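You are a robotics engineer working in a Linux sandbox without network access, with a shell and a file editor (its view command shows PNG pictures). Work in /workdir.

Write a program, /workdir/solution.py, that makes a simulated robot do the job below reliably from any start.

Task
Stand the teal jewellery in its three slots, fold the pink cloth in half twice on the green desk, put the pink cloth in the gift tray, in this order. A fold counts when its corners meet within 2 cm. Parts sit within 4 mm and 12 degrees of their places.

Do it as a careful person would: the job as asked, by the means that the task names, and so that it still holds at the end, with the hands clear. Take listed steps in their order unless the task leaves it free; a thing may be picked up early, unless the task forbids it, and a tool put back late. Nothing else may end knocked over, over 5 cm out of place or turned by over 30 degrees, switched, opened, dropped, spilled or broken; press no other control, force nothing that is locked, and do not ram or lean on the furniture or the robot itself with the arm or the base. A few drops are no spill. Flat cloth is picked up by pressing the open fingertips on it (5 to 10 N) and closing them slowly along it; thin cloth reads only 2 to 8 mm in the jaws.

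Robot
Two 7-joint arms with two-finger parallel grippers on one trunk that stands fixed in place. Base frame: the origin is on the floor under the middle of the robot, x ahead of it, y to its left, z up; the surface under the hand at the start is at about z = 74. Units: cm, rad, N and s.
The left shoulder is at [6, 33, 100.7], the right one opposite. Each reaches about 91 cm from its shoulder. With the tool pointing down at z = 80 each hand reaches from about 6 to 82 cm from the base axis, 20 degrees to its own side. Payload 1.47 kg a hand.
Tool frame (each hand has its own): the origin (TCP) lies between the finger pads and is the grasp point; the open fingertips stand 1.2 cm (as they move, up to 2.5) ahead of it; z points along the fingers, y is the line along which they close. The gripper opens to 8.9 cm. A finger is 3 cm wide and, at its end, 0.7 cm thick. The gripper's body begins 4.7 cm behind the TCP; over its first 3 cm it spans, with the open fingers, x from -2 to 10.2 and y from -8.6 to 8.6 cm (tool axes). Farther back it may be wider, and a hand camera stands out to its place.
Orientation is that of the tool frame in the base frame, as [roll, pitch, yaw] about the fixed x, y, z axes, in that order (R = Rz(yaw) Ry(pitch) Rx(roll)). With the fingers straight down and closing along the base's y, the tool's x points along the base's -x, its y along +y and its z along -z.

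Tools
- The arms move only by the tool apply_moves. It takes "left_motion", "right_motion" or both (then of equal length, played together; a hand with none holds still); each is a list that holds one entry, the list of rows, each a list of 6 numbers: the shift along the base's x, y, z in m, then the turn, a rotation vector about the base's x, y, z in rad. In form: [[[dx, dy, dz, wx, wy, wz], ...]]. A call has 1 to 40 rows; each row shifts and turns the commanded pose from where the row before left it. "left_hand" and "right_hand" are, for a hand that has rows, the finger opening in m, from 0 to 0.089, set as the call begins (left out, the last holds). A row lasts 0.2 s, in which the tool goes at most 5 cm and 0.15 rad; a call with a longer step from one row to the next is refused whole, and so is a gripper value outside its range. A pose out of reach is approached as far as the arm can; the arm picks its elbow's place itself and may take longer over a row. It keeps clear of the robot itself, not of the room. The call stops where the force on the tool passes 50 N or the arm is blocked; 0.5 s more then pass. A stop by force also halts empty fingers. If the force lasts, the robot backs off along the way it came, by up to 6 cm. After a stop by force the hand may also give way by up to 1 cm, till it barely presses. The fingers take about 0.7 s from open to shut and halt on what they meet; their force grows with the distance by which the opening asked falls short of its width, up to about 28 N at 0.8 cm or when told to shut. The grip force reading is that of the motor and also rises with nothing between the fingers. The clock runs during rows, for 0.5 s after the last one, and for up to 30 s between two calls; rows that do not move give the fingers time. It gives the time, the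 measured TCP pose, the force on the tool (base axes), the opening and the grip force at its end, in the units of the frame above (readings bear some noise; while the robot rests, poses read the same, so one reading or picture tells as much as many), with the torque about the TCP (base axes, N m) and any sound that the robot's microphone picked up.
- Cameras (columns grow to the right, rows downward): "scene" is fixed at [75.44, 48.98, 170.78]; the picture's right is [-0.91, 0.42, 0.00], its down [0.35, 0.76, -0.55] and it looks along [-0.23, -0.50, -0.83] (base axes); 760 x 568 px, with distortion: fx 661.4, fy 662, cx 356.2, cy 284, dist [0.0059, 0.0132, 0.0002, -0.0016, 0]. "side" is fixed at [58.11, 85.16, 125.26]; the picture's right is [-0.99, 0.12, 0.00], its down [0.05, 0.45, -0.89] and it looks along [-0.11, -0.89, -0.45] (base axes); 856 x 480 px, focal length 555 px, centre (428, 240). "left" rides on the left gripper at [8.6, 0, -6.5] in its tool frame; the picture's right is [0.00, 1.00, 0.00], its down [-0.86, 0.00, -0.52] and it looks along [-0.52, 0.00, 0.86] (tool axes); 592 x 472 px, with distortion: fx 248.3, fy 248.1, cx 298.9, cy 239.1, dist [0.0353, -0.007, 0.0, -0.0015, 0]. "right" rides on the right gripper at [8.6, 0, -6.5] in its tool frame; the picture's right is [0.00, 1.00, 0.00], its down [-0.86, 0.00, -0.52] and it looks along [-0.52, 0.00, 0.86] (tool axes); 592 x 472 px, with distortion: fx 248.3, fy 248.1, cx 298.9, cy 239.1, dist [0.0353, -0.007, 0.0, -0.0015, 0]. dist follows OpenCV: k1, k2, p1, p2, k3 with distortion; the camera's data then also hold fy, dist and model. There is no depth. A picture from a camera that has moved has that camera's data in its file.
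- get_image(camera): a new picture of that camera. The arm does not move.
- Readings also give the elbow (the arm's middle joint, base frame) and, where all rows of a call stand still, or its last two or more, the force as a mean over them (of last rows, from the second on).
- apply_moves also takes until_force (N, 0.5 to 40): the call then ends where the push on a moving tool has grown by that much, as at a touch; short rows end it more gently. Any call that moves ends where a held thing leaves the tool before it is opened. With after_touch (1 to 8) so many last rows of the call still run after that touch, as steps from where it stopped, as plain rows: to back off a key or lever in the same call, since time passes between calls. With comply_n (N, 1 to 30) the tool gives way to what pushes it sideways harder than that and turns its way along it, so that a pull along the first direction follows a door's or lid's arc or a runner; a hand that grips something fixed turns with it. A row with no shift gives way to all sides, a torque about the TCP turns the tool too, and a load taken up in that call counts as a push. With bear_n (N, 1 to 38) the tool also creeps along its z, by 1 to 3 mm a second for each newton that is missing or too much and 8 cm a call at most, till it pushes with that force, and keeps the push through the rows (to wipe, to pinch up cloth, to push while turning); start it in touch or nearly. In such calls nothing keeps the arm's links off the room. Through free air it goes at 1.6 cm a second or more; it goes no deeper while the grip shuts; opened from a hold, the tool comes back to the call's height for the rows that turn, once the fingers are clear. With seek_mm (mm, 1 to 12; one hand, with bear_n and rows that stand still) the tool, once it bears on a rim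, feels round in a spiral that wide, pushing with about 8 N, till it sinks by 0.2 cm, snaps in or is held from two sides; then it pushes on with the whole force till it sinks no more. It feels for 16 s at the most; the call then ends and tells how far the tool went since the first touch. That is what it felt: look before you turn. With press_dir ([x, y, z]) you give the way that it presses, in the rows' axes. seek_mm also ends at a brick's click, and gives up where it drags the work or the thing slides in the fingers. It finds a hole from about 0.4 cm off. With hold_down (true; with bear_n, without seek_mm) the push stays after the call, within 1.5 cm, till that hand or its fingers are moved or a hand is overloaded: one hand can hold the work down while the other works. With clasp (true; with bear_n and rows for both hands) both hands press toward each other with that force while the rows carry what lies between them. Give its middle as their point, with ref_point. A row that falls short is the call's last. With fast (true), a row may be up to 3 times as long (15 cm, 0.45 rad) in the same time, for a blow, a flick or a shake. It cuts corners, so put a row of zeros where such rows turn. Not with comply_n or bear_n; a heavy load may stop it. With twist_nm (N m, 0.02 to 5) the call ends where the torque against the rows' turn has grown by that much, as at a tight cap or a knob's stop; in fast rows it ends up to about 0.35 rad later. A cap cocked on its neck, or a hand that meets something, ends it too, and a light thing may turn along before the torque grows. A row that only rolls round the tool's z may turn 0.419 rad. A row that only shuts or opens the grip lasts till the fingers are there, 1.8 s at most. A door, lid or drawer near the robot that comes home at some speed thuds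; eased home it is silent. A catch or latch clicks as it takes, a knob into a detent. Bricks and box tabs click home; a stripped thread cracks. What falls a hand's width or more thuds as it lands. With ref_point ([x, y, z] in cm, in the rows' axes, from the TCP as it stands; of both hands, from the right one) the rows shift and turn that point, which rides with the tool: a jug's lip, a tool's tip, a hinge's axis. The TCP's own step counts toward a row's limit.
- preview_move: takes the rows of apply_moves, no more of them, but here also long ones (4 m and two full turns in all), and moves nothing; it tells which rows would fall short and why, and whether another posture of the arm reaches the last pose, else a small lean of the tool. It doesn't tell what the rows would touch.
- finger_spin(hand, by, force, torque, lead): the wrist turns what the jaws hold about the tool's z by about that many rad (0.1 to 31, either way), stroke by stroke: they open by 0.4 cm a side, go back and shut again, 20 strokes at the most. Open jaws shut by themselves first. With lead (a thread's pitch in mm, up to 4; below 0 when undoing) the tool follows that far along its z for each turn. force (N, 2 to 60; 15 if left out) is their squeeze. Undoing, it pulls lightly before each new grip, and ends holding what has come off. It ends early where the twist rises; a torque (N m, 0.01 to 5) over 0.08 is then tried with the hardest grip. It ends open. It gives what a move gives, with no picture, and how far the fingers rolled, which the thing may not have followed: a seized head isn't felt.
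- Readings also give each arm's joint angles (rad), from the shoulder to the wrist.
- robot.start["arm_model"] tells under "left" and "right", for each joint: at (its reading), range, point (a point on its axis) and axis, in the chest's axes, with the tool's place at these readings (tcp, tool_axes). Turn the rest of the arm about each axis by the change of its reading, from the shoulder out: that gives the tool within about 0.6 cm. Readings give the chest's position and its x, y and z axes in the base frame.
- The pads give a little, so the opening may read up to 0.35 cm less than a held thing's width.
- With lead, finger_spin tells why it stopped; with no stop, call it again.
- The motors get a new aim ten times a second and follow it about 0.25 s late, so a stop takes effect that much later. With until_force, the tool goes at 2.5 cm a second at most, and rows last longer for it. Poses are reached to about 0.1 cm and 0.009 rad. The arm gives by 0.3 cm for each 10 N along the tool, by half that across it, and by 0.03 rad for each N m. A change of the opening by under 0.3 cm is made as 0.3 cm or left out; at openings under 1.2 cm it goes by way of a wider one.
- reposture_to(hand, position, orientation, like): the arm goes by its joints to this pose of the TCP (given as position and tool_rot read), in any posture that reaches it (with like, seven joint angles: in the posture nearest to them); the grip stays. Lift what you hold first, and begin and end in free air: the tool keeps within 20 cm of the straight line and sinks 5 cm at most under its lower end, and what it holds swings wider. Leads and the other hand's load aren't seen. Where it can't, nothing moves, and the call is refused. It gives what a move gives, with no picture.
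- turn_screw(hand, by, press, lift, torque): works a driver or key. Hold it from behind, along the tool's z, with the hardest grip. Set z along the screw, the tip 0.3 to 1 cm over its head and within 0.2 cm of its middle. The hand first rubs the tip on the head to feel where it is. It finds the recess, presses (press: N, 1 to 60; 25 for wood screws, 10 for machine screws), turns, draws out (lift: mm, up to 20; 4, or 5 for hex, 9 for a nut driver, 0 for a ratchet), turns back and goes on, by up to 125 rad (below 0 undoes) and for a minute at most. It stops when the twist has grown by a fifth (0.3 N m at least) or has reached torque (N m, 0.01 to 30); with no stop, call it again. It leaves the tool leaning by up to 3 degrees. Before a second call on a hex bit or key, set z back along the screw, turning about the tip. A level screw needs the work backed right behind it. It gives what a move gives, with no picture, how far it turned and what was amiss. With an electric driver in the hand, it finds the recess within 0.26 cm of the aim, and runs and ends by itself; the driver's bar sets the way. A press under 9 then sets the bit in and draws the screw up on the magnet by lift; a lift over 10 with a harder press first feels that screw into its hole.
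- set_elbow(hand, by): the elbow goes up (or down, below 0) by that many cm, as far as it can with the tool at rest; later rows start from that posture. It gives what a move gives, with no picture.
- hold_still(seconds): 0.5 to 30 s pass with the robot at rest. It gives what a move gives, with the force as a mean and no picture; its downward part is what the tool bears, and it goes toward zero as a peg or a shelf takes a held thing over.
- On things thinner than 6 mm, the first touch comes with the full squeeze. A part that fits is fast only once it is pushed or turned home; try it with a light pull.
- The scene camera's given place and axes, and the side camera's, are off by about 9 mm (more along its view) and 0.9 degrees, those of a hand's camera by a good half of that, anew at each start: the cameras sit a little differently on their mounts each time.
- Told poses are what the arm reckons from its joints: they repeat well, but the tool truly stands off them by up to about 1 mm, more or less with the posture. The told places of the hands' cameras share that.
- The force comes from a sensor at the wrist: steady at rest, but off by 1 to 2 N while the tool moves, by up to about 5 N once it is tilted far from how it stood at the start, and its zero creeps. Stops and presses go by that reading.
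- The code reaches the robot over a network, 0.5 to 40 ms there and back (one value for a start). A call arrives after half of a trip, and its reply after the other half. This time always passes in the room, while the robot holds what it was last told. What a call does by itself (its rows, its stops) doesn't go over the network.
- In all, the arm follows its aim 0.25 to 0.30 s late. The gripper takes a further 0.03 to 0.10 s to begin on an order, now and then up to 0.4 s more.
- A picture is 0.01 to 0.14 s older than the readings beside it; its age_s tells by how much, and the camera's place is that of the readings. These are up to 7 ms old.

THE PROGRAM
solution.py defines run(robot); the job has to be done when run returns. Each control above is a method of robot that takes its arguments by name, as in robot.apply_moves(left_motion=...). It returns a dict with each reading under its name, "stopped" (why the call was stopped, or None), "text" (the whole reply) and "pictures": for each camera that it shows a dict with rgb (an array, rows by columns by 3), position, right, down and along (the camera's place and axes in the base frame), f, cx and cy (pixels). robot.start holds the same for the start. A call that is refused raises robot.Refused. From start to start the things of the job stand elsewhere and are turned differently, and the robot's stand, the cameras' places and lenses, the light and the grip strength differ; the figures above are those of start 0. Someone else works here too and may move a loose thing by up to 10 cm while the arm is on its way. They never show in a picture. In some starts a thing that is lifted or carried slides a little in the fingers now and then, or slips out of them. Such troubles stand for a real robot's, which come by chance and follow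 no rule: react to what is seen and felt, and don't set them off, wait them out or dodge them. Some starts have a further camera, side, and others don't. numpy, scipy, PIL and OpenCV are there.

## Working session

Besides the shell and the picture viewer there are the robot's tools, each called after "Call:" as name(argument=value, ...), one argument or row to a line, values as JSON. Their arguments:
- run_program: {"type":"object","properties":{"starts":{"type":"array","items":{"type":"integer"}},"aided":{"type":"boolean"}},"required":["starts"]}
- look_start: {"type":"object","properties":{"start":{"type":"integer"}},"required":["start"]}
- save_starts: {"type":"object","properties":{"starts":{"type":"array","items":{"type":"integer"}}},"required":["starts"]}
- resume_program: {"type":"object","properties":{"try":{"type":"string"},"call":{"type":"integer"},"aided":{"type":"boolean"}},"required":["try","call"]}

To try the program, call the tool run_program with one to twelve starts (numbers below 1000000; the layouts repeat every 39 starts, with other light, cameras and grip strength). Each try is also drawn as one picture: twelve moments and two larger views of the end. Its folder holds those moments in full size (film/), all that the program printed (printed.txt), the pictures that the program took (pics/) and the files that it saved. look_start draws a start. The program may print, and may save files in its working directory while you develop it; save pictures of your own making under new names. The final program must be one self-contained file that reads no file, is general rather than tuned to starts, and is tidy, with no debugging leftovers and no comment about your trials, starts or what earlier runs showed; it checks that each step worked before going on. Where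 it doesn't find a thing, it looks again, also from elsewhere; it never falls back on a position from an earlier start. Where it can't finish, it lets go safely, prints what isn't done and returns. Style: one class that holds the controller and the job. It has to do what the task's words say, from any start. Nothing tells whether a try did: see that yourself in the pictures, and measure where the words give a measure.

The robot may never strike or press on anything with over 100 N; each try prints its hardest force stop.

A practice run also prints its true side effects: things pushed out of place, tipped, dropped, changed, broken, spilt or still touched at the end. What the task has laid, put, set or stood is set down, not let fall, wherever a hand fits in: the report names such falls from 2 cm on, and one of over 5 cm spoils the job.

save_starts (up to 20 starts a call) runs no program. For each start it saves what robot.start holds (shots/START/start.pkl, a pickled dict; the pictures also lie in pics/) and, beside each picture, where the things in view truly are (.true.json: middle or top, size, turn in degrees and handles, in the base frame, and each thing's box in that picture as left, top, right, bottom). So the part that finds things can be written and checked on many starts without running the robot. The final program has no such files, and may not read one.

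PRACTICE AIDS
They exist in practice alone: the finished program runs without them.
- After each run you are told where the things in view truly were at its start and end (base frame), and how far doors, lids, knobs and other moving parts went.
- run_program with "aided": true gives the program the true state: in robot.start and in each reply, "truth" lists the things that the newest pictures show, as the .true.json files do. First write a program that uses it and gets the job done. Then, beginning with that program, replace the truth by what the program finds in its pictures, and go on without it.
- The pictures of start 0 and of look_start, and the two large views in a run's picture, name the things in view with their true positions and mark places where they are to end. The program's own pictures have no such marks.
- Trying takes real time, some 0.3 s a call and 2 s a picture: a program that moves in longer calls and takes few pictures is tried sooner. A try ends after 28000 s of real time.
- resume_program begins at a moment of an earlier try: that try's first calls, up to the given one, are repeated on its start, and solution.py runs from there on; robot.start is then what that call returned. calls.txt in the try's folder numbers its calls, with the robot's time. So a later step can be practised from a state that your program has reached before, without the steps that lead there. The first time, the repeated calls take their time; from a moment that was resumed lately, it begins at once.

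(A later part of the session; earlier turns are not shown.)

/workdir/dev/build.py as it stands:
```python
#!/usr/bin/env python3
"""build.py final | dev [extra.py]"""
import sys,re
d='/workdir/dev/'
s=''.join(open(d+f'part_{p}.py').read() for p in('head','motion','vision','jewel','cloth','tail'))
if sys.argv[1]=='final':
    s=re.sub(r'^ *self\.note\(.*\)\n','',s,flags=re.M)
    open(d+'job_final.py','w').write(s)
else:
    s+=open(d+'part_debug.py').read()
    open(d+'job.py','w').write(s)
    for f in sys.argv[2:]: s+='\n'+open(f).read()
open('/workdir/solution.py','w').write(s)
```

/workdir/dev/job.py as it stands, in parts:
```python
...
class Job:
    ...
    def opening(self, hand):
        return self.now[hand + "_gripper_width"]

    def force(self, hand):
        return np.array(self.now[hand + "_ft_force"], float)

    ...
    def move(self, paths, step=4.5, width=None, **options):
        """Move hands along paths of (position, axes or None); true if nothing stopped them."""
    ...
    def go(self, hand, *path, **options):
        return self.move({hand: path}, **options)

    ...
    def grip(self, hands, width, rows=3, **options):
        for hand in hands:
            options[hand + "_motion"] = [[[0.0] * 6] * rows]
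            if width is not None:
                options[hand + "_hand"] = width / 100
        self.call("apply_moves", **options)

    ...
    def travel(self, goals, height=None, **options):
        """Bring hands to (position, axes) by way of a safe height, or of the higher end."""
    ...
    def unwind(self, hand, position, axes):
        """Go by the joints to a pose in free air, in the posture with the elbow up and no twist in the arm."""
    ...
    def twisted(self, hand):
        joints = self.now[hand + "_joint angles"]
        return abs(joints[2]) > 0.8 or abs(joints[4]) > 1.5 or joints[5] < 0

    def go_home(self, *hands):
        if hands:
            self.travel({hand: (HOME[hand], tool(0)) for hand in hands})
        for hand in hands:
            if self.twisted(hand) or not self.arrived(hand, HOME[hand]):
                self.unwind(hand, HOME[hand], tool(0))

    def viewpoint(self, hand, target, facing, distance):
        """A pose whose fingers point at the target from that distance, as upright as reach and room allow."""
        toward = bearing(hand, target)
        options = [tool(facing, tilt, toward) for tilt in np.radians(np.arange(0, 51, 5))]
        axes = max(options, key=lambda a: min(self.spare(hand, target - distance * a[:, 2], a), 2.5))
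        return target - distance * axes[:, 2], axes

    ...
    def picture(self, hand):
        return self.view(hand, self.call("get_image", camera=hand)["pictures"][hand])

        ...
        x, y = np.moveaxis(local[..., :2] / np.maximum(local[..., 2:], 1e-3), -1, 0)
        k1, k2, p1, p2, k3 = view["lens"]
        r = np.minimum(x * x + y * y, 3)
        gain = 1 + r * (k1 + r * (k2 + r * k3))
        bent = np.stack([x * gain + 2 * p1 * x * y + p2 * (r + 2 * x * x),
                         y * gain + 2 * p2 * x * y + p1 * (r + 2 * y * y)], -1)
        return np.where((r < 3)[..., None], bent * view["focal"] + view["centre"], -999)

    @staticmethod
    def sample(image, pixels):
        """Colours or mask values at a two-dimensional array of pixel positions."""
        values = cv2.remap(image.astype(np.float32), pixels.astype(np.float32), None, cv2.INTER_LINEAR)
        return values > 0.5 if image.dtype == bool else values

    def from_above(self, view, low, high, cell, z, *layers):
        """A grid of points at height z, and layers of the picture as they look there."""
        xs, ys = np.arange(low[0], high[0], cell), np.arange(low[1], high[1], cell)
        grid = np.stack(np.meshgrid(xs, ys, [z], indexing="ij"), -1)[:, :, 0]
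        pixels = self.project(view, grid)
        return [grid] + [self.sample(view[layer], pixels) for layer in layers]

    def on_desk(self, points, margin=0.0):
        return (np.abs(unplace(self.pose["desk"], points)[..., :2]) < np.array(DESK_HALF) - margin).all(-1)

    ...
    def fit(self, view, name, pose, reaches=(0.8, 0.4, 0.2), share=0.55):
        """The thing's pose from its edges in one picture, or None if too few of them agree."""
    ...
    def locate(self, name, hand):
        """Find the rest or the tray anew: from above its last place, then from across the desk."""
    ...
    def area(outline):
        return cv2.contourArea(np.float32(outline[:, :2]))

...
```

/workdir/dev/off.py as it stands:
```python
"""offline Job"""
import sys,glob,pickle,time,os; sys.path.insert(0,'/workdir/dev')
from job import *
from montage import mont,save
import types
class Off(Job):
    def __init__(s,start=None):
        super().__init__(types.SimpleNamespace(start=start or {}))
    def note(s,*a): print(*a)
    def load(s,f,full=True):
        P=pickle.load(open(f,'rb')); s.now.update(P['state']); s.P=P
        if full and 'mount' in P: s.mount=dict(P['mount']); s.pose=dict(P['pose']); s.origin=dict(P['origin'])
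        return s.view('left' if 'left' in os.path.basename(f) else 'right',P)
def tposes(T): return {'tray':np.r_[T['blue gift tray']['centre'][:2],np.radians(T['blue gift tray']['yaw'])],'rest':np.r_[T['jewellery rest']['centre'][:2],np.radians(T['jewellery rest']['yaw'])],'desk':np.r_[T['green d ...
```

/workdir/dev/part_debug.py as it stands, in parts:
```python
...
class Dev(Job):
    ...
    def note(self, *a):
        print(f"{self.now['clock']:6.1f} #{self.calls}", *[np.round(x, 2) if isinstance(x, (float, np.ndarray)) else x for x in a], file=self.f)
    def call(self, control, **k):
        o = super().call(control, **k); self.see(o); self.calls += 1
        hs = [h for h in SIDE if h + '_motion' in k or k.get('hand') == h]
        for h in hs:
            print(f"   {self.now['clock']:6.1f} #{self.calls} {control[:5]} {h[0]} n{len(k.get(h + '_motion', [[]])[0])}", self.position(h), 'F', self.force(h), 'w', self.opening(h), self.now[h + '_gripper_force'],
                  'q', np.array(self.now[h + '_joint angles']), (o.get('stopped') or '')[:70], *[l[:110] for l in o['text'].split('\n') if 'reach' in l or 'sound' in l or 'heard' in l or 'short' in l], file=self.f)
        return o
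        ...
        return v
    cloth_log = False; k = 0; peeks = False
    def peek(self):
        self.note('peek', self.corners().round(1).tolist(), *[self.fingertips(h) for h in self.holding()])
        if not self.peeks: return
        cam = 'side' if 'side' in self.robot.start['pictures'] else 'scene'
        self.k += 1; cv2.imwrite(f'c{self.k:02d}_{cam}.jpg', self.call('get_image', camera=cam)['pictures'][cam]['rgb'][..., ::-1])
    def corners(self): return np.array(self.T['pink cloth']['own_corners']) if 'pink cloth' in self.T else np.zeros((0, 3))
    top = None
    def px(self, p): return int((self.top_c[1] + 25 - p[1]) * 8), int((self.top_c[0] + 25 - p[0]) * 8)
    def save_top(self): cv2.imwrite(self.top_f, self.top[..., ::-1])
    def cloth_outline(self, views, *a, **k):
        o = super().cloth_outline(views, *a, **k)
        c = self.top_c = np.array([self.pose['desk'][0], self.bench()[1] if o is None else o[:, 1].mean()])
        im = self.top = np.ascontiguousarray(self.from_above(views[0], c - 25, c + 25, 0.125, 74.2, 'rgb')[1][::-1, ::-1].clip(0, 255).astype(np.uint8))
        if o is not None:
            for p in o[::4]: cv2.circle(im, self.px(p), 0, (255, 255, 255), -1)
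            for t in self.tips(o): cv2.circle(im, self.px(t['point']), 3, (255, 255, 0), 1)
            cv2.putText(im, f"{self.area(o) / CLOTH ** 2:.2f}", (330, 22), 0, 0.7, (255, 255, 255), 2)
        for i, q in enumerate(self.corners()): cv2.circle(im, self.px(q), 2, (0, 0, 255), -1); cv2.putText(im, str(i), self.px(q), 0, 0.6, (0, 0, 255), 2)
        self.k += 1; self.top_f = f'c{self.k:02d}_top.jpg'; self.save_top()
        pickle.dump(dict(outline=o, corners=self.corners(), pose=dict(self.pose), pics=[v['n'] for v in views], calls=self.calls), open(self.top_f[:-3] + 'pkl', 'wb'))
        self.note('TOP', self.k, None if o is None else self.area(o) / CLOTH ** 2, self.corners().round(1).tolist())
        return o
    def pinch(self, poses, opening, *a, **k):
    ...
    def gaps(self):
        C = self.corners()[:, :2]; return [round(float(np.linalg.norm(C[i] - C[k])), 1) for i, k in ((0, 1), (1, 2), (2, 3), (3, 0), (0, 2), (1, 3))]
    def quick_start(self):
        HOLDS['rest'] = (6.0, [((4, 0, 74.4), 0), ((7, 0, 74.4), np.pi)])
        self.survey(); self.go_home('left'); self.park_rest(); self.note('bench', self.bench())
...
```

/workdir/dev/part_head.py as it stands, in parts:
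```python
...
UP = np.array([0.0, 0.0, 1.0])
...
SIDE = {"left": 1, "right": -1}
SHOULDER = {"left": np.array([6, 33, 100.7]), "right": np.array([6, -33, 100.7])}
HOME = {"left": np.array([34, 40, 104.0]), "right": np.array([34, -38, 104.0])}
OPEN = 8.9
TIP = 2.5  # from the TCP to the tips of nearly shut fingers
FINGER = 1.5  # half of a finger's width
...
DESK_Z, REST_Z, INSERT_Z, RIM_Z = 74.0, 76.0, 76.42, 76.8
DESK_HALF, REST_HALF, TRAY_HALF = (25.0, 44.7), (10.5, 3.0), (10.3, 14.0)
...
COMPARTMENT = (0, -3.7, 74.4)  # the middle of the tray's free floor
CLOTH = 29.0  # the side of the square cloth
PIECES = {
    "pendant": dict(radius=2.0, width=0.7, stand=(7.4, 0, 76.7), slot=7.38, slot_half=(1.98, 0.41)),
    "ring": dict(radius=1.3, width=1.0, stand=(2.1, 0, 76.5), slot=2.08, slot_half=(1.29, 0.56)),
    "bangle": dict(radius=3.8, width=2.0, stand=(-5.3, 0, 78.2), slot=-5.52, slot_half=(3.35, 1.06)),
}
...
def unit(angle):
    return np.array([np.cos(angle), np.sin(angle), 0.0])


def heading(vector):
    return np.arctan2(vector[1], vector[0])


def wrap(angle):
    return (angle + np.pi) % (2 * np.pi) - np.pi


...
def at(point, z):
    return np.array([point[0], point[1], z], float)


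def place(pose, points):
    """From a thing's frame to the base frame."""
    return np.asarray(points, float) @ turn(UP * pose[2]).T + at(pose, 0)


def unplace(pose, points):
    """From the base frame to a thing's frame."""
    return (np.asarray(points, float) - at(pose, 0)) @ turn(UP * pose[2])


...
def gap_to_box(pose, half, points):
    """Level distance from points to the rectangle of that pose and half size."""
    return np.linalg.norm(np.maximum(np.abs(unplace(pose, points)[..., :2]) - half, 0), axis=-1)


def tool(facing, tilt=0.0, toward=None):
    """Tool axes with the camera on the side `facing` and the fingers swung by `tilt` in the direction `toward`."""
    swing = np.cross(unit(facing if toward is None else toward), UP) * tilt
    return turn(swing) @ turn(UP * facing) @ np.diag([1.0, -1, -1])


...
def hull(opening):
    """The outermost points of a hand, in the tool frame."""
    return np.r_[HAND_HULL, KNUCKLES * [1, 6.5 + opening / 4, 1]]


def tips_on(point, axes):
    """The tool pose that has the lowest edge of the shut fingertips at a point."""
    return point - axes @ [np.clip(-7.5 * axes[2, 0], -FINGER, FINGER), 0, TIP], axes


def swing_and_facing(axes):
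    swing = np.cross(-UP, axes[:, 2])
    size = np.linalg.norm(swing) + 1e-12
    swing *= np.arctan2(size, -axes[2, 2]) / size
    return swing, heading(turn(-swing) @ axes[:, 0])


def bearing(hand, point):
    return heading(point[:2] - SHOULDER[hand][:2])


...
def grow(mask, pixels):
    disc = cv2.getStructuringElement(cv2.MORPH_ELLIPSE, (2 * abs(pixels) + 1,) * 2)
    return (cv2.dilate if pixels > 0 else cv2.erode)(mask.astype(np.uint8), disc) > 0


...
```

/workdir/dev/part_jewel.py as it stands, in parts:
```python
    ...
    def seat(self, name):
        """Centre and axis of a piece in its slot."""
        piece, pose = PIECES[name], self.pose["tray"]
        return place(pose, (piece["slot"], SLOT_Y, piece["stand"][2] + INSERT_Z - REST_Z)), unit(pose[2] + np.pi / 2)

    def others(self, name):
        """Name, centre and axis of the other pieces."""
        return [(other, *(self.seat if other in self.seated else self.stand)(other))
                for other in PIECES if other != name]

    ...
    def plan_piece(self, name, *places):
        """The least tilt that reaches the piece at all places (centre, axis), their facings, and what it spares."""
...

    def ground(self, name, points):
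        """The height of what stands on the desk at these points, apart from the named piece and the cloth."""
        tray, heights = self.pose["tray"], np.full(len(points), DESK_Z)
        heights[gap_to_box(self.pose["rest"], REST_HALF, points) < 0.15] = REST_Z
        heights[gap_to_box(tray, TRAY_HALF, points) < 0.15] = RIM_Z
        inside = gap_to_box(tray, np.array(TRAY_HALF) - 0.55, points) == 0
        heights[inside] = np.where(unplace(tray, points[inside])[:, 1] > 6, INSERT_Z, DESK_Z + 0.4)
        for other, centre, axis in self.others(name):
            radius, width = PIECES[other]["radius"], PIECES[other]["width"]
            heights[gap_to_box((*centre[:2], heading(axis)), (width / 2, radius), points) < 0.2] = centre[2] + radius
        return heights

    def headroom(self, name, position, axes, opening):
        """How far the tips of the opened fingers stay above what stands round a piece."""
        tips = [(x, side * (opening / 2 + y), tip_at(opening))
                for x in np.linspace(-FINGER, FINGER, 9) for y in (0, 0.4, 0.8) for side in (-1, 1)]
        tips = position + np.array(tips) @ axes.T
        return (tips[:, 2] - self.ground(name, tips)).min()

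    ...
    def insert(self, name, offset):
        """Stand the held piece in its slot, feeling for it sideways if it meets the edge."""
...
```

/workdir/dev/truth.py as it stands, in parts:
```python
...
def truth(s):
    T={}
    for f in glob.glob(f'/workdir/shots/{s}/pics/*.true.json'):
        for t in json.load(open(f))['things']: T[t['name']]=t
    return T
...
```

```bash
cd /workdir; cp dev/part_cloth.py dev/old_cloth_033.py; cat > dev/part_cloth.py <<'E'

    # -------------------------------------------------------- seeing the cloth

    def bench(self):
        """The middle of the front edge of the desk's free part."""
        desk = self.pose["desk"]
        taken = max(place(self.pose[name], np.array([(-x, y, 0), (x, y, 0), (x, -y, 0), (-x, -y, 0)]))[:, 1].max()
                    for name, (x, y) in (("tray", TRAY_HALF), ("rest", REST_HALF)))
        return np.array([desk[0] - DESK_HALF[0], min(max(taken + 22, 0), desk[1] + DESK_HALF[1] - 17), DESK_Z])

    def cloth_outline(self, views, z=DESK_Z + 0.2):
        """The outline of the cloth as all the views show it, as evenly spaced points going anticlockwise, or None."""
        desk, cell = self.pose["desk"], 0.125
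        low, high = desk[:2] - DESK_HALF - 4, desk[:2] + DESK_HALF + 4
        pink, other = False, False
        for view in views:
            _, here, free = self.from_above(view, low, high, cell, z, "pink", "free")
            pink, other = pink | here & free, other | ~here & free
        contours = cv2.findContours(grow(grow(pink & ~other, 3), -3).astype(np.uint8), cv2.RETR_EXTERNAL,
                                    cv2.CHAIN_APPROX_NONE)[0]
        contour = max(contours, key=cv2.contourArea, default=None)
        if contour is None or cv2.contourArea(contour) * cell ** 2 < 30:
            return None
        points = gaussian_filter1d(low + contour[:, 0, ::-1] * cell, 1.5, axis=0, mode="wrap")
        way = np.r_[0, np.cumsum(np.linalg.norm(np.diff(points, axis=0), axis=1))]
        even = np.arange(0, way[-1], 0.2)
        return np.c_[np.interp(even, way, points[:, 0]), np.interp(even, way, points[:, 1]), np.full(len(even), z)]

    def look_at_cloth(self):
        """The cloth's outline, looked for on the free part of the desk first."""
        bench = self.bench()
        for left, right in ((14, -14), (14, -40), (26, -55)):
            goals = {hand: (bench + [10, aside, 30], tool(0, np.radians(32))) for hand, aside in zip(SIDE, (left, right))}
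            self.travel(goals, width=OPEN)
            for hand in SIDE:
                if self.twisted(hand):
                    self.unwind(hand, *goals[hand])
            outline = self.cloth_outline([self.picture(hand) for hand in SIDE])
            if outline is not None and outline[:, 1].mean() > bench[1] + right - 12:
                return outline
        raise RuntimeError("the cloth was not found")

    @staticmethod
    def tips(outline):
        """The points at which an outline juts out, each with its angle and the direction inward."""
        before, after = np.roll(outline, 14, 0) - outline, np.roll(outline, -14, 0) - outline
        angles = (heading(before.T) - heading(after.T)) % (2 * np.pi)
        sharpest = angles == minimum_filter1d(angles, 21, mode="wrap")
        return [dict(point=outline[i], angle=angles[i], inward=unit(heading(after[i]) + angles[i] / 2))
                for i in np.flatnonzero(sharpest & (angles < 2.4))]

    @staticmethod
    def quadrangle(outline):
        """The corners at which the four sides of an outline would meet, anticlockwise from the near left one."""
        corners = np.c_[cv2.boxPoints(cv2.minAreaRect(np.float32(outline[:, :2]))), np.full(4, DESK_Z)]
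        corners = corners[np.argsort((heading((corners - corners.mean(0)).T) - np.pi / 2) % (2 * np.pi))]
        for _ in range(2):
            lines = []
            for start, end in zip(corners, np.roll(corners, -1, 0)):
                along, inward, _ = unplace((*start[:2], heading(end - start)), outline).T
                length = np.linalg.norm(end - start)
                side = (abs(along - length / 2) < 0.4 * length) & (inward < np.ptp(inward) / 4)
                points = outline[side] if side.sum() > 5 else np.array([start, end])
                dx, dy, x, y = cv2.fitLine(np.float32(points[:, :2]), cv2.DIST_L12, 0, 0.01, 0.01).ravel()
                lines.append(np.cross([x, y, 1], [x + dx, y + dy, 1]))
            meetings = np.cross(np.roll(lines, 1, 0), lines)
            corners[:, :2] = meetings[:, :2] / meetings[:, 2:]
        return corners

    def neat(self, outline, folds):
        """Whether an outline is that of the cloth lying flat, folded so many times with its corners together."""
        corners = self.quadrangle(outline)
        excess = np.linalg.norm(np.roll(corners, -1, 0) - corners, axis=1) - np.tile(FOLDED[folds], 2)
        blunt = np.linalg.norm(corners[:, None] - outline, axis=2).min(1)
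        self.note("NEAT", folds, excess, blunt)
        return excess.min() > -1.8 and excess.max() < 1.3 and blunt.max() < 1.8

    # -------------------------------------------------------- holding the cloth

    def leaning(self, hand, point, facing, toward=None, wish=0, most=70):
        """The tool pose that brings the shut fingertips to a point, tilted as nearly as wished, and what it spares."""
        tilts = sorted(range(0, most + 1, 5), key=lambda tilt: abs(tilt - wish))
        poses = (tips_on(point, tool(facing, tilt, toward)) for tilt in np.radians(tilts))
        return max(((pose, min(self.spare(hand, *pose, 4), 2)) for pose in poses), key=lambda option: option[1])

    def unhindered(self, position, axes, opening):
        """Whether the hand, with its fingertips on the cloth, is over the desk and clear of what stands there."""
        tips = position + np.array([(x, y * opening / 2, TIP) for x in (-FINGER, FINGER) for y in (-1, 0, 1)]) @ axes.T
        body = position + hull(opening) @ axes.T
        return (self.on_desk(tips, 0.3).all() and (tips[:, 2] - self.ground(None, tips, 1.3)).min() > -1
                and (body[:, 2] - self.ground(None, body, 3)).min() > 0.5)

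    def plan_pinch(self, hand, point, facing):
        """A tool pose that pinches a point, facing as nearly as it can as wished, or None."""
        for aside in np.radians([0, 20, -20, 40, -40, 60, -60]):
            pose, spare = self.leaning(hand, at(point, self.ground(None, point[None])[0]), facing + aside, most=35)
            if spare > 1 and self.unhindered(*pose, 5):
                return pose
        return None

    def fingertips(self, hand):
        return self.position(hand) + TIP * self.axes(hand)[:, 2]

    def holding(self, hands=SIDE):
        return [hand for hand in hands if 0.06 < self.opening(hand) < 1.8]

    def press(self, poses, push):
        """Lower the fingertips onto the cloth and bear on it; the options that keep the push up."""
        self.move({hand: [(p + 1.2 * UP, axes)] for hand, (p, axes) in poses.items()}, step=2.5)
        self.move({hand: [(p + 0.2 * UP, axes)] for hand, (p, axes) in poses.items()}, step=0.5, until_force=3)
        pressing = dict(bear_n=push, press_dir=[0, 0, -1])
        self.grip(poses, None, **pressing)
        return pressing

    def pinch(self, poses, opening, push):
        """Press the open fingertips on the cloth, shut them along it and lift a little; the hands that hold it."""
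        if not self.travel({hand: (p + 6 * UP, axes) for hand, (p, axes) in poses.items()}, width=opening):
            return []
        self.grip(poses, 0, rows=1, **self.press(poses, push))
        self.move({hand: [(at(self.position(hand), p[2] + 2.5), None)] for hand, (p, _) in poses.items()}, step=0.8)
        return self.holding(poses)

    def smooth_out(self, poses):
        """Set pinched cloth down and open the fingers along it, which draws the pinched ridge flat."""
        self.grip(poses, 5, rows=2, **self.press(poses, 4))
        self.move({hand: [(self.position(hand) + 7 * UP, None)] for hand in poses}, step=2.5)

    def carry(self, path, grips, **options):
        """Move the hands' middle through points, each hand at its (offset, facing); true if they keep the cloth."""
        self.move({hand: [self.leaning(hand, point + offset, facing, bearing(hand, point + offset))[0] for point in path]
                   for hand, (offset, facing) in grips.items()}, **options)
        return self.holding(grips) == list(grips)

    # ------------------------------------------------------ spreading the cloth

    def plan_pair(self, first, second):
        """Tool poses by which the two hands pinch two tips of the outline, or None."""
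        for left, right in sorted([(first, second), (second, first)], key=lambda p: p[1]["point"][1] - p[0]["point"][1]):
            line = unit(heading(left["point"] - right["point"]))
            facing = wrap(heading(line) - np.pi / 2)
            poses = {hand: self.plan_pinch(hand, tip["point"] + 2.7 * tip["inward"] - SIDE[hand] * 1.1 * line, facing)
                     for hand, tip in (("left", left), ("right", right))}
            if abs(facing) < 1.8 and None not in poses.values():
                hulls = [(p + hull(4.4) @ axes.T) @ line for p, axes in poses.values()]
                if hulls[0].min() - hulls[1].max() > 1.5:
                    return poses
        return None

    def choose_pair(self, outline, held):
        """The tool poses for the two tips that are most likely the ends of one hem, or None."""
        options = []
        for first, second in combinations(self.tips(outline), 2):
            length = np.linalg.norm(first["point"] - second["point"])
            line = np.linspace(first["point"], second["point"], 20)
            on_outline = np.mean(np.linalg.norm(line[:, None] - outline, axis=2).min(1) < 1)
            score = on_outline - abs(length - CLOTH) / 5
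            score -= sum(abs(tip["angle"] - 1.65) for tip in (first, second)) / 1.5
            if len(held) == 2 and all(min(np.linalg.norm(tip["point"] - p) for p in held) < 6 for tip in (first, second)):
                score -= 0.2 if abs(length - CLOTH) < 1.5 else 2
            options.append((score, first, second))
        for score, *pair in sorted(options, key=lambda option: -option[0]):
            poses = self.plan_pair(*pair)
            if poses:
                self.note("pair", score, *(np.r_[tip["point"][:2], tip["angle"]] for tip in pair))
                return poses
        return None

    def choose_spot(self, outline):
        """The tool pose for the tip that juts out farthest, or else for any spot within the outline."""
        middle = outline.mean(0)
        tips = sorted(self.tips(outline), key=lambda tip: 4 * tip["angle"] - np.linalg.norm(tip["point"] - middle))
        spots = [tip["point"] + 3.3 * tip["inward"] for tip in tips]
        spots += [middle + way * (point - middle) for way in (0.3, 0.6, 0.8) for point in outline[::15]]
        for spot in spots:
            for hand in sorted(SIDE, key=lambda hand: np.linalg.norm(spot - SHOULDER[hand])):
                pose = self.plan_pinch(hand, spot, bearing(hand, spot))
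                if pose:
                    return {hand: pose}
        raise RuntimeError("the cloth is out of reach")

    def lay_out(self, grips, start, end, hang):
        """Let the cloth hang over `start`, draw it down along the desk to `end` and smooth it out there."""
        ends = ({hand: self.plan_pinch(hand, end - back * unit(0) + offset, facing)
                 for hand, (offset, facing) in grips.items()} for back in range(15))
        poses = next((poses for poses in ends if None not in poses.values()), None)
        if poses is None:
            raise RuntimeError("there is no room to spread the cloth")
        end = np.mean([at(p + TIP * axes[:, 2], DESK_Z) for p, axes in poses.values()], 0)
        way = unit(heading(end - start))
        if self.carry([start + (hang + 2.5) * UP], grips, step=2.5):
            self.peek()
            hang -= 3.5 * np.mean([self.axes(hand)[:, 2] @ -way for hand in grips])
            path = [start + gone * way + (hang + height) * UP for gone, height in ((1, 1.5), (6, -1), (12, -4.5))]
            if self.carry(path + [end - 3 * way + 2.5 * UP], grips, step=2):
                self.smooth_out(poses)

    def spread_by_one(self, hand):
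        """Let the cloth hang from one hand and lay it out across the free part of the desk."""
        bench, other = self.bench(), "left" if hand == "right" else "right"
        self.grip([other], 4, rows=1)
        self.travel({other: (HOME[other] + [0, 8 * SIDE[other], 0], tool(0))})
        start = at((min(bench[0] + 37, 78), bench[1] + 10 * SIDE[hand]), DESK_Z)
        end = at((max(bench[0] + 7, 33), bench[1] - 10 * SIDE[hand]), DESK_Z)
        grips = {hand: (0 * UP, swing_and_facing(self.axes(hand))[1])}
        if self.carry([at(self.fingertips(hand), DESK_Z + height) for height in (15, 40)], grips, step=3):
            self.lay_out(grips, start, end, 36)

    def spread_by_two(self, middle):
        """Lift the cloth in both hands, pull it taut between them and lay it out."""
        left, right = (self.fingertips(hand) for hand in SIDE)
        turned = heading(left - right) - np.pi / 2
        facings = {hand: swing_and_facing(self.axes(hand))[1] - turned for hand in SIDE}

        def grips(span):
            return {hand: (SIDE[hand] * span / 2 * unit(np.pi / 2), facings[hand]) for hand in SIDE}

        bench, span = self.bench(), np.linalg.norm(left - right)
        start, end = (at((x, bench[1]), DESK_Z) for x in (max(bench[0] + 2, 33), min(bench[0] + 39, 85)))
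        if (middle - left) @ unit(turned) > 0:
            start, end = end, at((max(bench[0] + 5, 34), bench[1]), DESK_Z)
        self.move({hand: [(self.position(hand) + 8 * UP, None)] for hand in SIDE}, step=3)
        high = at((np.clip(start[0], bench[0] + 10, bench[0] + 25), bench[1]), DESK_Z + 31)
        if len(self.holding()) == 2 and self.carry([high], grips(span - 1.5), step=3):
            self.move({hand: [(self.position(hand) + grips(38 - span)[hand][0], None)] for hand in SIDE},
                      step=0.25, until_force=2.5)
            span = (self.fingertips("left") - self.fingertips("right"))[1] - 1.0
            self.note("span", span, self.force("left"), self.force("right"))
        if len(self.holding()) == 2:
            self.lay_out(grips(span), start, end, CLOTH - 2.7)

    def spread(self, outline, held):
        """Take the cloth by its likeliest corners and lay it out anew; where the hands let go of it."""
        poses = self.choose_pair(outline, held) or self.choose_spot(outline)
        self.go_home(*(hand for hand in SIDE if hand not in poses))
        hands = self.pinch(poses, 4.4, 7)
        for hand, (position, axes) in poses.items():
            if hand not in hands:
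                self.pinch({hand: (position + 0.8 * unit(heading(outline.mean(0) - position)), axes)}, 5, 12)
        if len(self.holding(poses)) == 2:
            self.spread_by_two(outline.mean(0))
        if len(self.holding(poses)) == 1:
            self.spread_by_one(*self.holding(poses))
        return [at(self.fingertips(hand), DESK_Z) for hand in poses]

    # -------------------------------------------------------- folding the cloth

    def plan_crease(self, hand, point, facing, opening):
        """The most upright tool pose that pinches a point with that facing, or None."""
        for tilt in np.radians(range(0, 31, 5)):
            for back in (0, np.pi):
                pose = tips_on(at(point, DESK_Z), tool(facing, tilt, facing + back))
                if self.spare(hand, *pose, opening) > 1.5 and self.unhindered(*pose, opening):
                    return pose
        return None

    def draw_down(self, paths, way, beyond):
        """Draw the hanging cloth down along tool paths, let go and brush its crease flat."""
        self.call("hold_still", seconds=0.5)
        self.peek()
        self.move(paths, step=1.8)
        self.peek()
        self.grip(paths, 2.3)
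        self.move({hand: [(self.position(hand) + beyond * way + rise * UP, None) for rise in (0, 9)] for hand in paths},
                  step=1.8)

    def lay_doubled(self, grips, opening):
        """Let the cloth hang doubled from its pinched crease and lay it so on the free part of the desk."""
        bench, hang, way = self.bench(), CLOTH / 2 + 0.7 - opening / 2, -unit(0)
        end = at((max(bench[0] + 7, 38), bench[1]), DESK_Z)
        run = min(end[0] + 28, bench[0] + 38, 80) - end[0]
        points = [end - left * way + height * UP for left, height in
                  ((run, hang + 2), (0.65 * run, hang - 1.5), (0.45 * run, hang - 5), (4, 2), (0, 1.2))]
        paths = {hand: [self.leaning(hand, point + offset, facing, 0, wish=30)[0] for point in points]
                 for hand, (offset, facing) in grips.items()}
        self.move({hand: [(at(self.position(hand), path[0][0][2]), None), path[0]] for hand, path in paths.items()}, step=2.5)
        self.draw_down(paths, way, opening / 2 + 2)

    def first_fold(self, corners):
        """Lift the cloth by the middles of its left and right hems and lay it down doubled; false if out of reach."""
        left, right = (corners[0] + corners[3]) / 2, (corners[1] + corners[2]) / 2
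        line = unit(heading(left - right))
        poses = {hand: self.plan_crease(hand, point - SIDE[hand] * 2.3 * line, heading(SIDE[hand] * line), 4)
                 for hand, point in (("left", left), ("right", right))}
        if None in poses.values():
            return False
        if len(self.pinch(poses, 4, 7)) == 2:
            span = np.linalg.norm(self.fingertips("left") - self.fingertips("right"))
            self.lay_doubled({hand: (SIDE[hand] * span / 2 * unit(np.pi / 2), SIDE[hand] * np.pi / 2) for hand in SIDE}, 4)
        return True

    def second_fold(self, corners):
        """Lift the strip by its middle and lay it down doubled; false if out of reach."""
        facing = heading(corners[2] + corners[3] - corners[0] - corners[1])
        for hand, other in (("right", "left"), ("left", "right")):
            pose = self.plan_crease(hand, corners.mean(0), facing, 8)
            if pose:
                self.go_home(other)
                if self.pinch({hand: pose}, 8, 14):
                    self.lay_doubled({hand: (-7 * unit(np.pi / 2), -SIDE[hand] * np.pi / 2)}, 8)
                return True
        return False

    def plan_packing(self, across):
        """The best way over the tray's side into the compartment for a tool that faces across it: merit, poses, way."""
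        tray, plans = self.pose["tray"], []
        for way in (tray[2], tray[2] + np.pi):
            points = [place(tray, COMPARTMENT) + gone * unit(way) + height * UP
                      for gone, height in ((-12, 15), (-12, 12), (-7, 10.8), (-3, 7), (1, 3), (4.3, 1))]
            poses, spares = zip(*(self.leaning("right", p, way + across, bearing("right", p)) for p in points))
            body = poses[-1][0] + 3 * unit(way) + hull(2.3) @ poses[-1][1].T
            clear = (body[:, 2] - self.ground(None, body, 3)).min()
            plans.append((min(*spares, clear) - poses[-1][1][2, 2] - np.cos(way) / 10, poses, unit(way)))
        return max(plans, key=lambda plan: plan[0])

    def pack(self, corners):
        """Lift the folded cloth by its last crease and draw it into the compartment; false if out of reach."""
        crease = (corners[0] + corners[1]) / 2
        body = unit(heading(corners.mean(0) - crease))
        pinches = {across: self.plan_crease("right", crease + 2.2 * body, heading(-body) + across, 6)
                   for across in (np.pi / 2, -np.pi / 2)}
        across = max(filter(pinches.get, pinches), key=lambda across: self.plan_packing(across)[0], default=None)
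        if across is None:
            return False
        self.go_home("left")
        if self.pinch({"right": pinches[across]}, 6, 14):
            here = self.position("right")
            self.go("right", (here + 5 * body + 6 * UP, None), (at(here + 7 * body, DESK_Z + 24), None), step=2.5)
            _, poses, way = self.plan_packing(across)
            self.go("right", (at(poses[0][0], DESK_Z + 24), poses[0][1]), poses[0], step=2.5)
            self.note("tray seen", self.pose["tray"], self.fit(self.picture("right"), "tray", self.pose["tray"], share=0.3))
            self.draw_down({"right": poses[1:]}, way, 3)
        return True

    def packed(self):
        """Look whether the cloth lies folded in the tray's compartment."""
        self.grip(["right"], OPEN, rows=1)
        self.locate("tray", "right")
        target, views = place(self.pose["tray"], COMPARTMENT), []
        for facing in (-0.9, 0.9):
            self.travel({"right": self.viewpoint("right", target, bearing("right", target) + facing, 22)})
            views.append(self.picture("right"))
        outline = self.cloth_outline(views, COMPARTMENT[2] + 0.3)
        if outline is None:
            return False
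        inside = np.abs(unplace(self.pose["tray"], outline) - COMPARTMENT)[:, :2].max() < 10.1
        return self.neat(outline, 2) and inside

    def fold_and_pack(self):
        """Go from stage to stage, each time looking at the result, and start over where it is not neat."""
        folds, held = 0, []
        for _ in range(40):
            outline = self.look_at_cloth()
            folds = next((count for count in range(folds, -1, -1) if self.neat(outline, count)), None)
            if folds is None or not (self.first_fold, self.second_fold, self.pack)[folds](self.quadrangle(outline)):
                folds, held = 0, self.spread(outline, held)
            elif folds < 2:
                folds += 1
            elif self.packed():
                return
        raise RuntimeError("the cloth could not be folded neatly")
E
python3 - <<'E'
p='/workdir/dev/part_jewel.py'; s=open(p).read()
a=s.index('    def ground(self'); b=s.index('    def headroom')
s=s[:a]+'''    def ground(self, name, points, margin=0.15):
        """The height of what stands on the desk within a margin of these points, apart from the named piece."""
        tray, heights = self.pose["tray"], np.full(len(points), DESK_Z)
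        heights[gap_to_box(self.pose["rest"], REST_HALF, points) < margin] = REST_Z
        heights[gap_to_box(tray, TRAY_HALF, points) < margin] = RIM_Z
        inside = gap_to_box(tray, np.array(TRAY_HALF) - 0.4 - margin, points) == 0
        heights[inside] = np.where(unplace(tray, points[inside])[:, 1] > 6.15 - margin, INSERT_Z, COMPARTMENT[2])
        for other, centre, axis in self.others(name):
            radius, width = PIECES[other]["radius"], PIECES[other]["width"]
            heights[gap_to_box((*centre[:2], heading(axis)), (width / 2, radius), points) < margin] = centre[2] + radius
        return heights

'''+s[b:]
open(p,'w').write(s)
p='/workdir/dev/part_head.py'; s=open(p).read()
s=s.replace('CLOTH = 29.0  # the side of the square cloth','CLOTH = 29.2  # the side of the square cloth\nFOLDED = CLOTH / np.array([(1, 1), (1, 2), (2, 2)])  # its width and depth after so many folds')
open(p,'w').write(s)
p='/workdir/dev/part_debug.py'; s=open(p).read()
s=s.replace("    def corners(self)","    @staticmethod\n    def area(outline): return cv2.contourArea(np.float32(outline[:, :2]))\n    def corners(self)")
s=s.replace("*[self.fingertips(h) for h in self.holding()])","*[np.r_[self.fingertips(h), self.axes(h)[0, 2]] for h in self.holding()])")
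s=s.replace("self.corners().round(1).tolist())\n        return o","self.corners().round(1).tolist(), self.gaps() if len(self.corners()) else '')\n        self.story.append(None if o is None else round(self.area(o) / CLOTH ** 2, 2))\n        return o")
s=s.replace("    top = None\n","    top = None; story = []\n")
open(p,'w').write(s)
E
cat > dev/x1.py <<'E'
def MAIN(j):
    j.quick_start()
    try: j.fold_and_pack()
    finally: print(j.story, j.gaps())
E
sed -i 's/for _ in range(40):/for _ in range(12):/' dev/part_cloth.py
python3 dev/build.py dev dev/x1.py
cat > dev/t_pack.py <<'E'
import sys; sys.path.insert(0,'/workdir/dev')
from off import *; from truth import *
for s in range(39):
    j=Off(); j.pose=tposes(truth(s)); j.seated=list(PIECES)
    pull=0
    for n in PIECES:
        c,a=j.seat(n); pull=max(pull,max(range(12), key=lambda pull: j.plan_piece(n,(c-pull*unit(0),a))[2]))
    o=[]
    for ac in(np.pi/2,-np.pi/2):
        m,P,w=j.plan_packing(ac); o.append(f'{m:5.2f} way {w[0]:4.1f} tilts {[int(round(np.degrees(np.arccos(min(1,-R[2,2]))))) for p,R in P]}')
    print(s,j.pose['desk'][0].round()-25,j.pose['tray'][:2].round(),int(np.degrees(j.pose['tray'][2])),'pull',pull,max(o))
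E
python3 dev/t_pack.py
```

```text
0 40.0 [ 66. -38.] -33 pull 0  3.08 way -0.8 tilts [5, 5, 0, 0, 0, 0]
1 40.0 [ 66. -24.] -151 pull 0  3.09 way -0.9 tilts [10, 10, 0, 0, 0, 0]
2 35.0 [ 58. -38.] 175 pull 0  3.10 way -1.0 tilts [10, 10, 0, 0, 0, 0]
3 30.0 [ 50. -32.] -14 pull 0  3.10 way -1.0 tilts [0, 0, 0, 0, 0, 0]
4 30.0 [ 56. -32.] 21 pull 0  3.09 way -0.9 tilts [35, 35, 0, 0, 0, 0]
5 40.0 [ 66. -60.] 92 pull 0  3.00 way -0.0 tilts [20, 20, 10, 5, 0, 0]
6 40.0 [ 68. -20.] 155 pull 0  3.09 way -0.9 tilts [50, 50, 25, 0, 0, 0]
7 35.0 [ 59. -28.] 28 pull 0  3.09 way -0.9 tilts [20, 20, 0, 0, 0, 0]
8 35.0 [ 60. -36.] -46 pull 0  3.07 way -0.7 tilts [0, 0, 0, 0, 0, 0]
9 50.0 [ 74. -28.] 50 pull 0  3.06 way -0.6 tilts [25, 25, 15, 10, 0, 0]
10 35.0 [ 54. -30.] -178 pull 0  3.10 way -1.0 tilts [0, 0, 0, 0, 0, 0]
11 25.0 [ 53. -25.] -137 pull 0  3.07 way -0.7 tilts [15, 15, 0, 0, 0, 0]
12 35.0 [ 63. -35.] 7 pull 0  3.10 way -1.0 tilts [45, 45, 10, 0, 0, 0]
13 50.0 [ 66. -39.] 0 pull 0  3.10 way -1.0 tilts [10, 10, 0, 0, 0, 0]
14 40.0 [ 68. -22.] -48 pull 3  2.93 way  0.7 tilts [0, 0, 0, 0, 0, 0]
15 30.0 [ 58. -25.] -89 pull 2  3.00 way  0.0 tilts [0, 0, 0, 0, 0, 0]
16 30.0 [ 56. -21.] 147 pull 0  3.08 way -0.8 tilts [35, 35, 5, 0, 0, 0]
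17 35.0 [ 57. -36.] 78 pull 0  3.02 way -0.2 tilts [0, 0, 0, 0, 0, 0]
18 40.0 [ 64. -19.] -112 pull 0  3.04 way -0.4 tilts [0, 0, 0, 0, 0, 0]
19 35.0 [ 60. -41.] -141 pull 0  3.08 way -0.8 tilts [0, 0, 0, 0, 0, 0]
20 35.0 [ 55. -28.] 153 pull 0  3.09 way -0.9 tilts [0, 0, 0, 0, 0, 0]
21 35.0 [ 56. -30.] 59 pull 0  3.05 way -0.5 tilts [0, 0, 0, 0, 0, 0]
22 50.0 [ 73. -28.] 76 pull 0  3.02 way -0.2 tilts [20, 15, 10, 5, 0, 0]
23 35.0 [ 60. -21.] 90 pull 0  3.00 way -0.0 tilts [0, 0, 0, 0, 0, 0]
24 35.0 [ 60. -40.] 18 pull 0  3.10 way -1.0 tilts [35, 35, 0, 0, 0, 0]
25 30.0 [ 54. -45.] 107 pull 0  3.03 way -0.3 tilts [20, 20, 0, 0, 0, 0]
26 30.0 [ 50. -18.] -14 pull 0  3.10 way -1.0 tilts [0, 0, 0, 0, 0, 0]
27 25.0 [ 45. -28.] -8 pull 0  3.10 way -1.0 tilts [0, 0, 0, 0, 0, 0]
28 35.0 [ 61. -23.] -87 pull 1  2.99 way  0.1 tilts [0, 0, 0, 0, 0, 0]
29 35.0 [ 59. -27.] -165 pull 0  3.10 way -1.0 tilts [10, 10, 0, 0, 0, 0]
30 30.0 [ 50. -29.] -149 pull 0  3.09 way -0.9 tilts [0, 0, 0, 0, 0, 0]
31 35.0 [ 56. -37.] -7 pull 0  3.10 way -1.0 tilts [0, 0, 0, 0, 0, 0]
32 40.0 [ 67. -30.] 136 pull 0  3.07 way -0.7 tilts [40, 40, 20, 0, 0, 0]
33 35.0 [ 59. -23.] -121 pull 0  3.05 way -0.5 tilts [0, 0, 0, 0, 0, 0]
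34 40.0 [ 60. -36.] -45 pull 0  3.07 way -0.7 tilts [0, 0, 0, 0, 0, 0]
35 45.0 [ 72. -16.] 21 pull 0  3.09 way -0.9 tilts [45, 45, 15, 5, 0, 0]
36 40.0 [ 66. -25.] 135 pull 0  3.07 way -0.7 tilts [30, 30, 10, 0, 0, 0]
37 40.0 [ 61. -24.] -18 pull 0  3.10 way -1.0 tilts [0, 0, 0, 0, 0, 0]
38 25.0 [ 50. -45.] 74 pull 0  3.03 way -0.3 tilts [15, 15, 0, 0, 0, 0]
```

```bash
cd /workdir; python3 - <<'E'
p='/workdir/dev/part_cloth.py'; s=open(p).read()
s=s.replace('''            plans.append((min(*spares, clear) - poses[-1][1][2, 2] - np.cos(way) / 10, poses, unit(way)))''','''            upright = sum(-axes[2, 2] for _, axes in poses)
            plans.append((min(*spares, clear) + upright - np.cos(way) / 20, poses, unit(way)))''')
open(p,'w').write(s)
E
python3 dev/build.py dev dev/x1.py; python3 dev/t_pack.py | awk '{print $1,$(NF-7),$(NF-5),$(NF)}' | tr '\n' ';'
```

```text
0 -0.8 [5, 0];1 -0.9 [10, 0];2 -1.0 [10, 0];3 -1.0 [0, 0];4 0.9 [0, 0];5 0.0 [0, 5];6 0.9 [0, 0];7 0.9 [0, 0];8 -0.7 [0, 0];9 0.6 [0, 10];10 -1.0 [0, 0];11 -0.7 [0, 0];12 1.0 [0, 0];13 -1.0 [10, 0];14 0.7 [0, 0];15 0.0 [0, 0];16 0.8 [0, 0];17 -0.2 [0, 0];18 -0.4 [0, 0];19 -0.8 [0, 0];20 -0.9 [0, 0];21 -0.5 [0, 0];22 0.2 [0, 5];23 -0.0 [0, 0];24 1.0 [0, 0];25 0.3 [0, 0];26 -1.0 [0, 0];27 -1.0 [0, 0];28 0.1 [0, 0];29 -1.0 [10, 0];30 -0.9 [0, 0];31 -1.0 [0, 0];32 0.7 [0, 0];33 -0.5 [0, 0];34 -0.7 [0, 0];35 0.9 [0, 5];36 0.7 [0, 0];37 -1.0 [0, 0];38 0.3 [0, 0];
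```

Call:
run_program(
  starts=[113,100,101,105],
  aided=true,
)

```text
start 113: the program ran to its end; ended at 150 s after 77 calls; force stops 0; side effects: gt cloth is still touched; picture: runs/036_start113/film.png
truly, at the start (base frame, cm): blue gift tray middle [71.8, -16.5, 75.4], turned 21.0 degrees; teal resin bangle middle [55.2, 23.2, 78.2], turned 118.0 degrees; teal resin ring middle [58.7, 16.7, 76.5], turned 118.0 degrees; teal resin pendant middle [61.2, 12.0, 76.7], turned 118.0 degrees; pink cloth middle [72.9, 22.3, 75.9], its own corners [[76.3, 13.0, 74.1], [68.0, 20.2, 74.1], [75.6, 33.9, 74.1], [73.7, 31.6, 77.1]], 22% lying open; green desk top [69.9, -6.2, 74.0], turned -90.0 degrees; gift tray top [73.1, -20.0, 74.4], turned 21.0 degrees; jewellery rest middle [57.7, 18.6, 75.0], turned -62.0 degrees
truly, at the end (base frame, cm): blue gift tray middle [71.8, -16.5, 75.4], turned 21.0 degrees; teal resin bangle middle [51.2, -17.8, 78.2], turned 118.0 degrees; teal resin ring middle [54.9, -24.6, 76.5], turned 118.0 degrees; teal resin pendant middle [57.3, -29.2, 76.7], turned 118.0 degrees; pink cloth middle [53.2, 39.4, 90.3], its own corners [[60.5, 37.9, 80.4], [50.7, 34.1, 74.2], [54.4, 42.8, 85.8], [56.6, 41.4, 103.0]], 16% lying open; green desk top [69.9, -6.2, 74.0], turned -90.0 degrees; gift tray top [73.1, -20.0, 74.4], turned 21.0 degrees; jewellery rest middle [53.9, -22.8, 75.0], turned -62.0 degrees
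truly, parts that move: door lever turns from 0 (shut) to 40 (open) degrees: -0 at the start, -0 to -0 on the way, -0 at the end
[0.2, 0.69, 0.91] [10.5, 9.5, 2.6, 5.2, 7.8, 9.4]
d
    self.spread_by_two(outline.mean(0))
    ~~~~~~~~~~~~~~~~~~^^^^^^^^^^^^^^^^^
  File "solution.py", line 1203, in spread_by_two
    self.lay_out(grips(span), start, end, CLOTH - 2.7)
    ~~~~~~~~~~~~^^^^^^^^^^^^^^^^^^^^^^^^^^^^^^^^^^^^^^
  File "solution.py", line 1161, in lay_out
    raise RuntimeError("there is no room to spread the cloth")
RuntimeError: there is no room to spread the cloth

start 100: the program ran to its end; ended at 479 s after 255 calls; force stops 0; side effects: none; picture: runs/036_start100/film.png
truly, at the start (base frame, cm): blue gift tray middle [72.6, -28.4, 75.4], turned 76.0 degrees; teal resin bangle middle [63.0, 14.6, 78.2], turned 104.0 degrees; teal resin ring middle [64.8, 7.4, 76.5], turned 104.0 degrees; teal resin pendant middle [66.0, 2.2, 76.7], turned 104.0 degrees; pink cloth middle [81.5, 13.7, 75.7], its own corners [[83.1, 3.3, 74.1], [76.5, 11.1, 74.1], [87.8, 23.8, 74.1], [83.0, 22.5, 77.2]], 22% lying open; green desk top [74.9, -11.2, 74.0], turned -90.0 degrees; gift tray top [76.2, -29.3, 74.4], turned 76.0 degrees; jewellery rest middle [64.2, 9.5, 75.0], turned -76.0 degrees
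truly, at the end (base frame, cm): blue gift tray middle [72.6, -28.4, 75.4], turned 76.0 degrees; teal resin bangle middle [60.0, -42.6, 78.2], turned 162.0 degrees; teal resin ring middle [67.1, -44.8, 76.5], turned 163.0 degrees; teal resin pendant middle [72.0, -46.2, 76.7], turned 162.0 degrees; pink cloth middle [74.9, 7.3, 74.4], its own corners [[84.2, -6.3, 74.1], [61.9, -6.2, 74.2], [61.5, 22.0, 74.1], [87.0, 18.0, 74.1]], 81% lying open; green desk top [74.9, -11.2, 74.0], turned -90.0 degrees; gift tray top [76.2, -29.3, 74.4], turned 76.0 degrees; pattern card middle [88.4, 9.3, 54.3], turned -90.0 degrees; door lever middle [102.2, 51.2, 102.1], turned to -0.0 degrees (shut 0.0, open 40.0)
truly, parts that move: door lever turns from 0 (shut) to 40 (open) degrees: -0 at the start, -0 to -0 on the way, -0 at the end
[0.2, 0.53, 0.46, 0.78, 0.82, 0.83, 0.79, 0.81, 0.75, 0.79, 0.78, 0.81] [22.3, 28.2, 25.8, 24.5, 36.3, 34.9]
Traceback (most recent call last):
  File "solution.py", line 1429, in run
    try: MAIN(job)
         ~~~~^^^^^
  File "solution.py", line 1436, in MAIN
    try: j.fold_and_pack()
         ~~~~~~~~~~~~~~~^^
  File "solution.py", line 1335, in fold_and_pack
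    raise RuntimeError("the cloth could not be folded neatly")
RuntimeError: the cloth could not be folded neatly

start 101: the program ran to its end; ended at 218 s after 125 calls; force stops 0; side effects: none; picture: runs/036_start101/film.png
truly, at the start (base frame, cm): blue gift tray middle [60.0, -20.8, 75.4], turned 90.0 degrees; teal resin bangle middle [43.8, 19.0, 78.2], turned 95.0 degrees; teal resin ring middle [44.4, 11.6, 76.5], turned 95.0 degrees; teal resin pendant middle [44.8, 6.3, 76.7], turned 95.0 degrees; pink cloth middle [62.6, 13.8, 75.7], its own corners [[65.6, 4.0, 74.1], [57.4, 11.2, 74.2], [65.5, 25.7, 74.1], [63.1, 23.5, 76.5]], 22% lying open; green desk top [59.9, -6.2, 74.0], turned -90.0 degrees; gift tray top [63.7, -20.7, 74.4], turned 90.0 degrees; jewellery rest middle [44.2, 13.7, 75.0], turned -85.0 degrees
truly, at the end (base frame, cm): blue gift tray middle [60.0, -20.8, 75.4], turned 90.0 degrees; teal resin bangle middle [42.2, -36.8, 78.2], turned 154.0 degrees; teal resin ring middle [49.0, -40.1, 76.5], turned 155.0 degrees; teal resin pendant middle [53.8, -42.4, 76.7], turned 154.0 degrees; pink cloth middle [73.9, 9.9, 75.0], its own corners [[75.6, -1.7, 74.1], [77.2, -2.0, 74.1], [74.2, 24.6, 74.6], [83.1, 18.1, 74.1]], 35% lying open; green desk top [59.9, -6.2, 74.0], turned -90.0 degrees; gift tray top [63.7, -20.7, 74.4], turned 90.0 degrees; pattern card middle [73.4, 14.3, 54.3], turned -90.0 degrees; door lever middle [87.2, 56.1, 102.1], turned to -0.0 degrees (shut 0.0, open 40.0)
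truly, parts that move: door lever turns from 0 (shut) to 40 (open) degrees: -0 at the start, -0 to -0 on the way, -0 at the end
[0.19, 0.26, 0.34, 0.34, 0.34, 0.34, 0.34, 0.34, 0.34, 0.34, 0.34, 0.34] [1.6, 26.8, 11.0, 21.2, 26.3, 20.9]
Traceback (most recent call last):
  File "solution.py", line 1429, in run
    try: MAIN(job)
         ~~~~^^^^^
  File "solution.py", line 1436, in MAIN
    try: j.fold_and_pack()
         ~~~~~~~~~~~~~~~^^
  File "solution.py", line 1335, in fold_and_pack
    raise RuntimeError("the cloth could not be folded neatly")
RuntimeError: the cloth could not be folded neatly

start 105: the program ran to its end; ended at 182 s after 99 calls; force stops 0; side effects: none; picture: runs/036_start105/film.png
truly, at the start (base frame, cm): blue gift tray middle [44.6, -28.1, 75.4], turned -8.0 degrees; teal resin bangle middle [34.0, 20.0, 78.2], turned 107.0 degrees; teal resin ring middle [36.3, 12.9, 76.5], turned 107.0 degrees; teal resin pendant middle [37.9, 7.9, 76.7], turned 107.0 degrees; pink cloth middle [54.7, 21.5, 75.9], its own corners [[62.9, 13.9, 74.1], [52.4, 17.6, 74.1], [53.6, 31.9, 74.1], [49.7, 29.0, 76.9]], 20% lying open; green desk top [49.9, -6.2, 74.0], turned -90.0 degrees; gift tray top [44.0, -31.8, 74.4], turned -8.0 degrees; jewellery rest middle [35.6, 15.0, 75.0], turned -73.0 degrees
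truly, at the end (base frame, cm): blue gift tray middle [44.6, -28.1, 75.4], turned -8.0 degrees; teal resin bangle middle [62.2, -29.4, 78.2], turned 77.0 degrees; teal resin ring middle [60.6, -36.7, 76.5], turned 77.0 degrees; teal resin pendant middle [59.4, -41.9, 76.7], turned 77.0 degrees; pink cloth middle [54.7, 21.5, 75.9], its own corners [[62.9, 13.9, 74.1], [52.4, 17.6, 74.1], [53.6, 31.9, 74.1], [49.7, 29.0, 76.9]], 20% lying open; green desk top [49.9, -6.2, 74.0], turned -90.0 degrees; gift tray top [44.0, -31.8, 74.4], turned -8.0 degrees; jewellery rest middle [61.0, -34.5, 75.0], turned -103.0 degrees
[0.17, 0.17, 0.17, 0.17, 0.17, 0.17, 0.17, 0.17, 0.17, 0.17, 0.17, 0.17] [11.1, 14.4, 4.9, 20.1, 20.3, 11.7]
Traceback (most recent call last):
  File "solution.py", line 1429, in run
    try: MAIN(job)
         ~~~~^^^^^
  File "solution.py", line 1436, in MAIN
    try: j.fold_and_pack()
         ~~~~~~~~~~~~~~~^^
  File "solution.py", line 1335, in fold_and_pack
    raise RuntimeError("the cloth could not be folded neatly")
RuntimeError: the cloth could not be folded neatly
```

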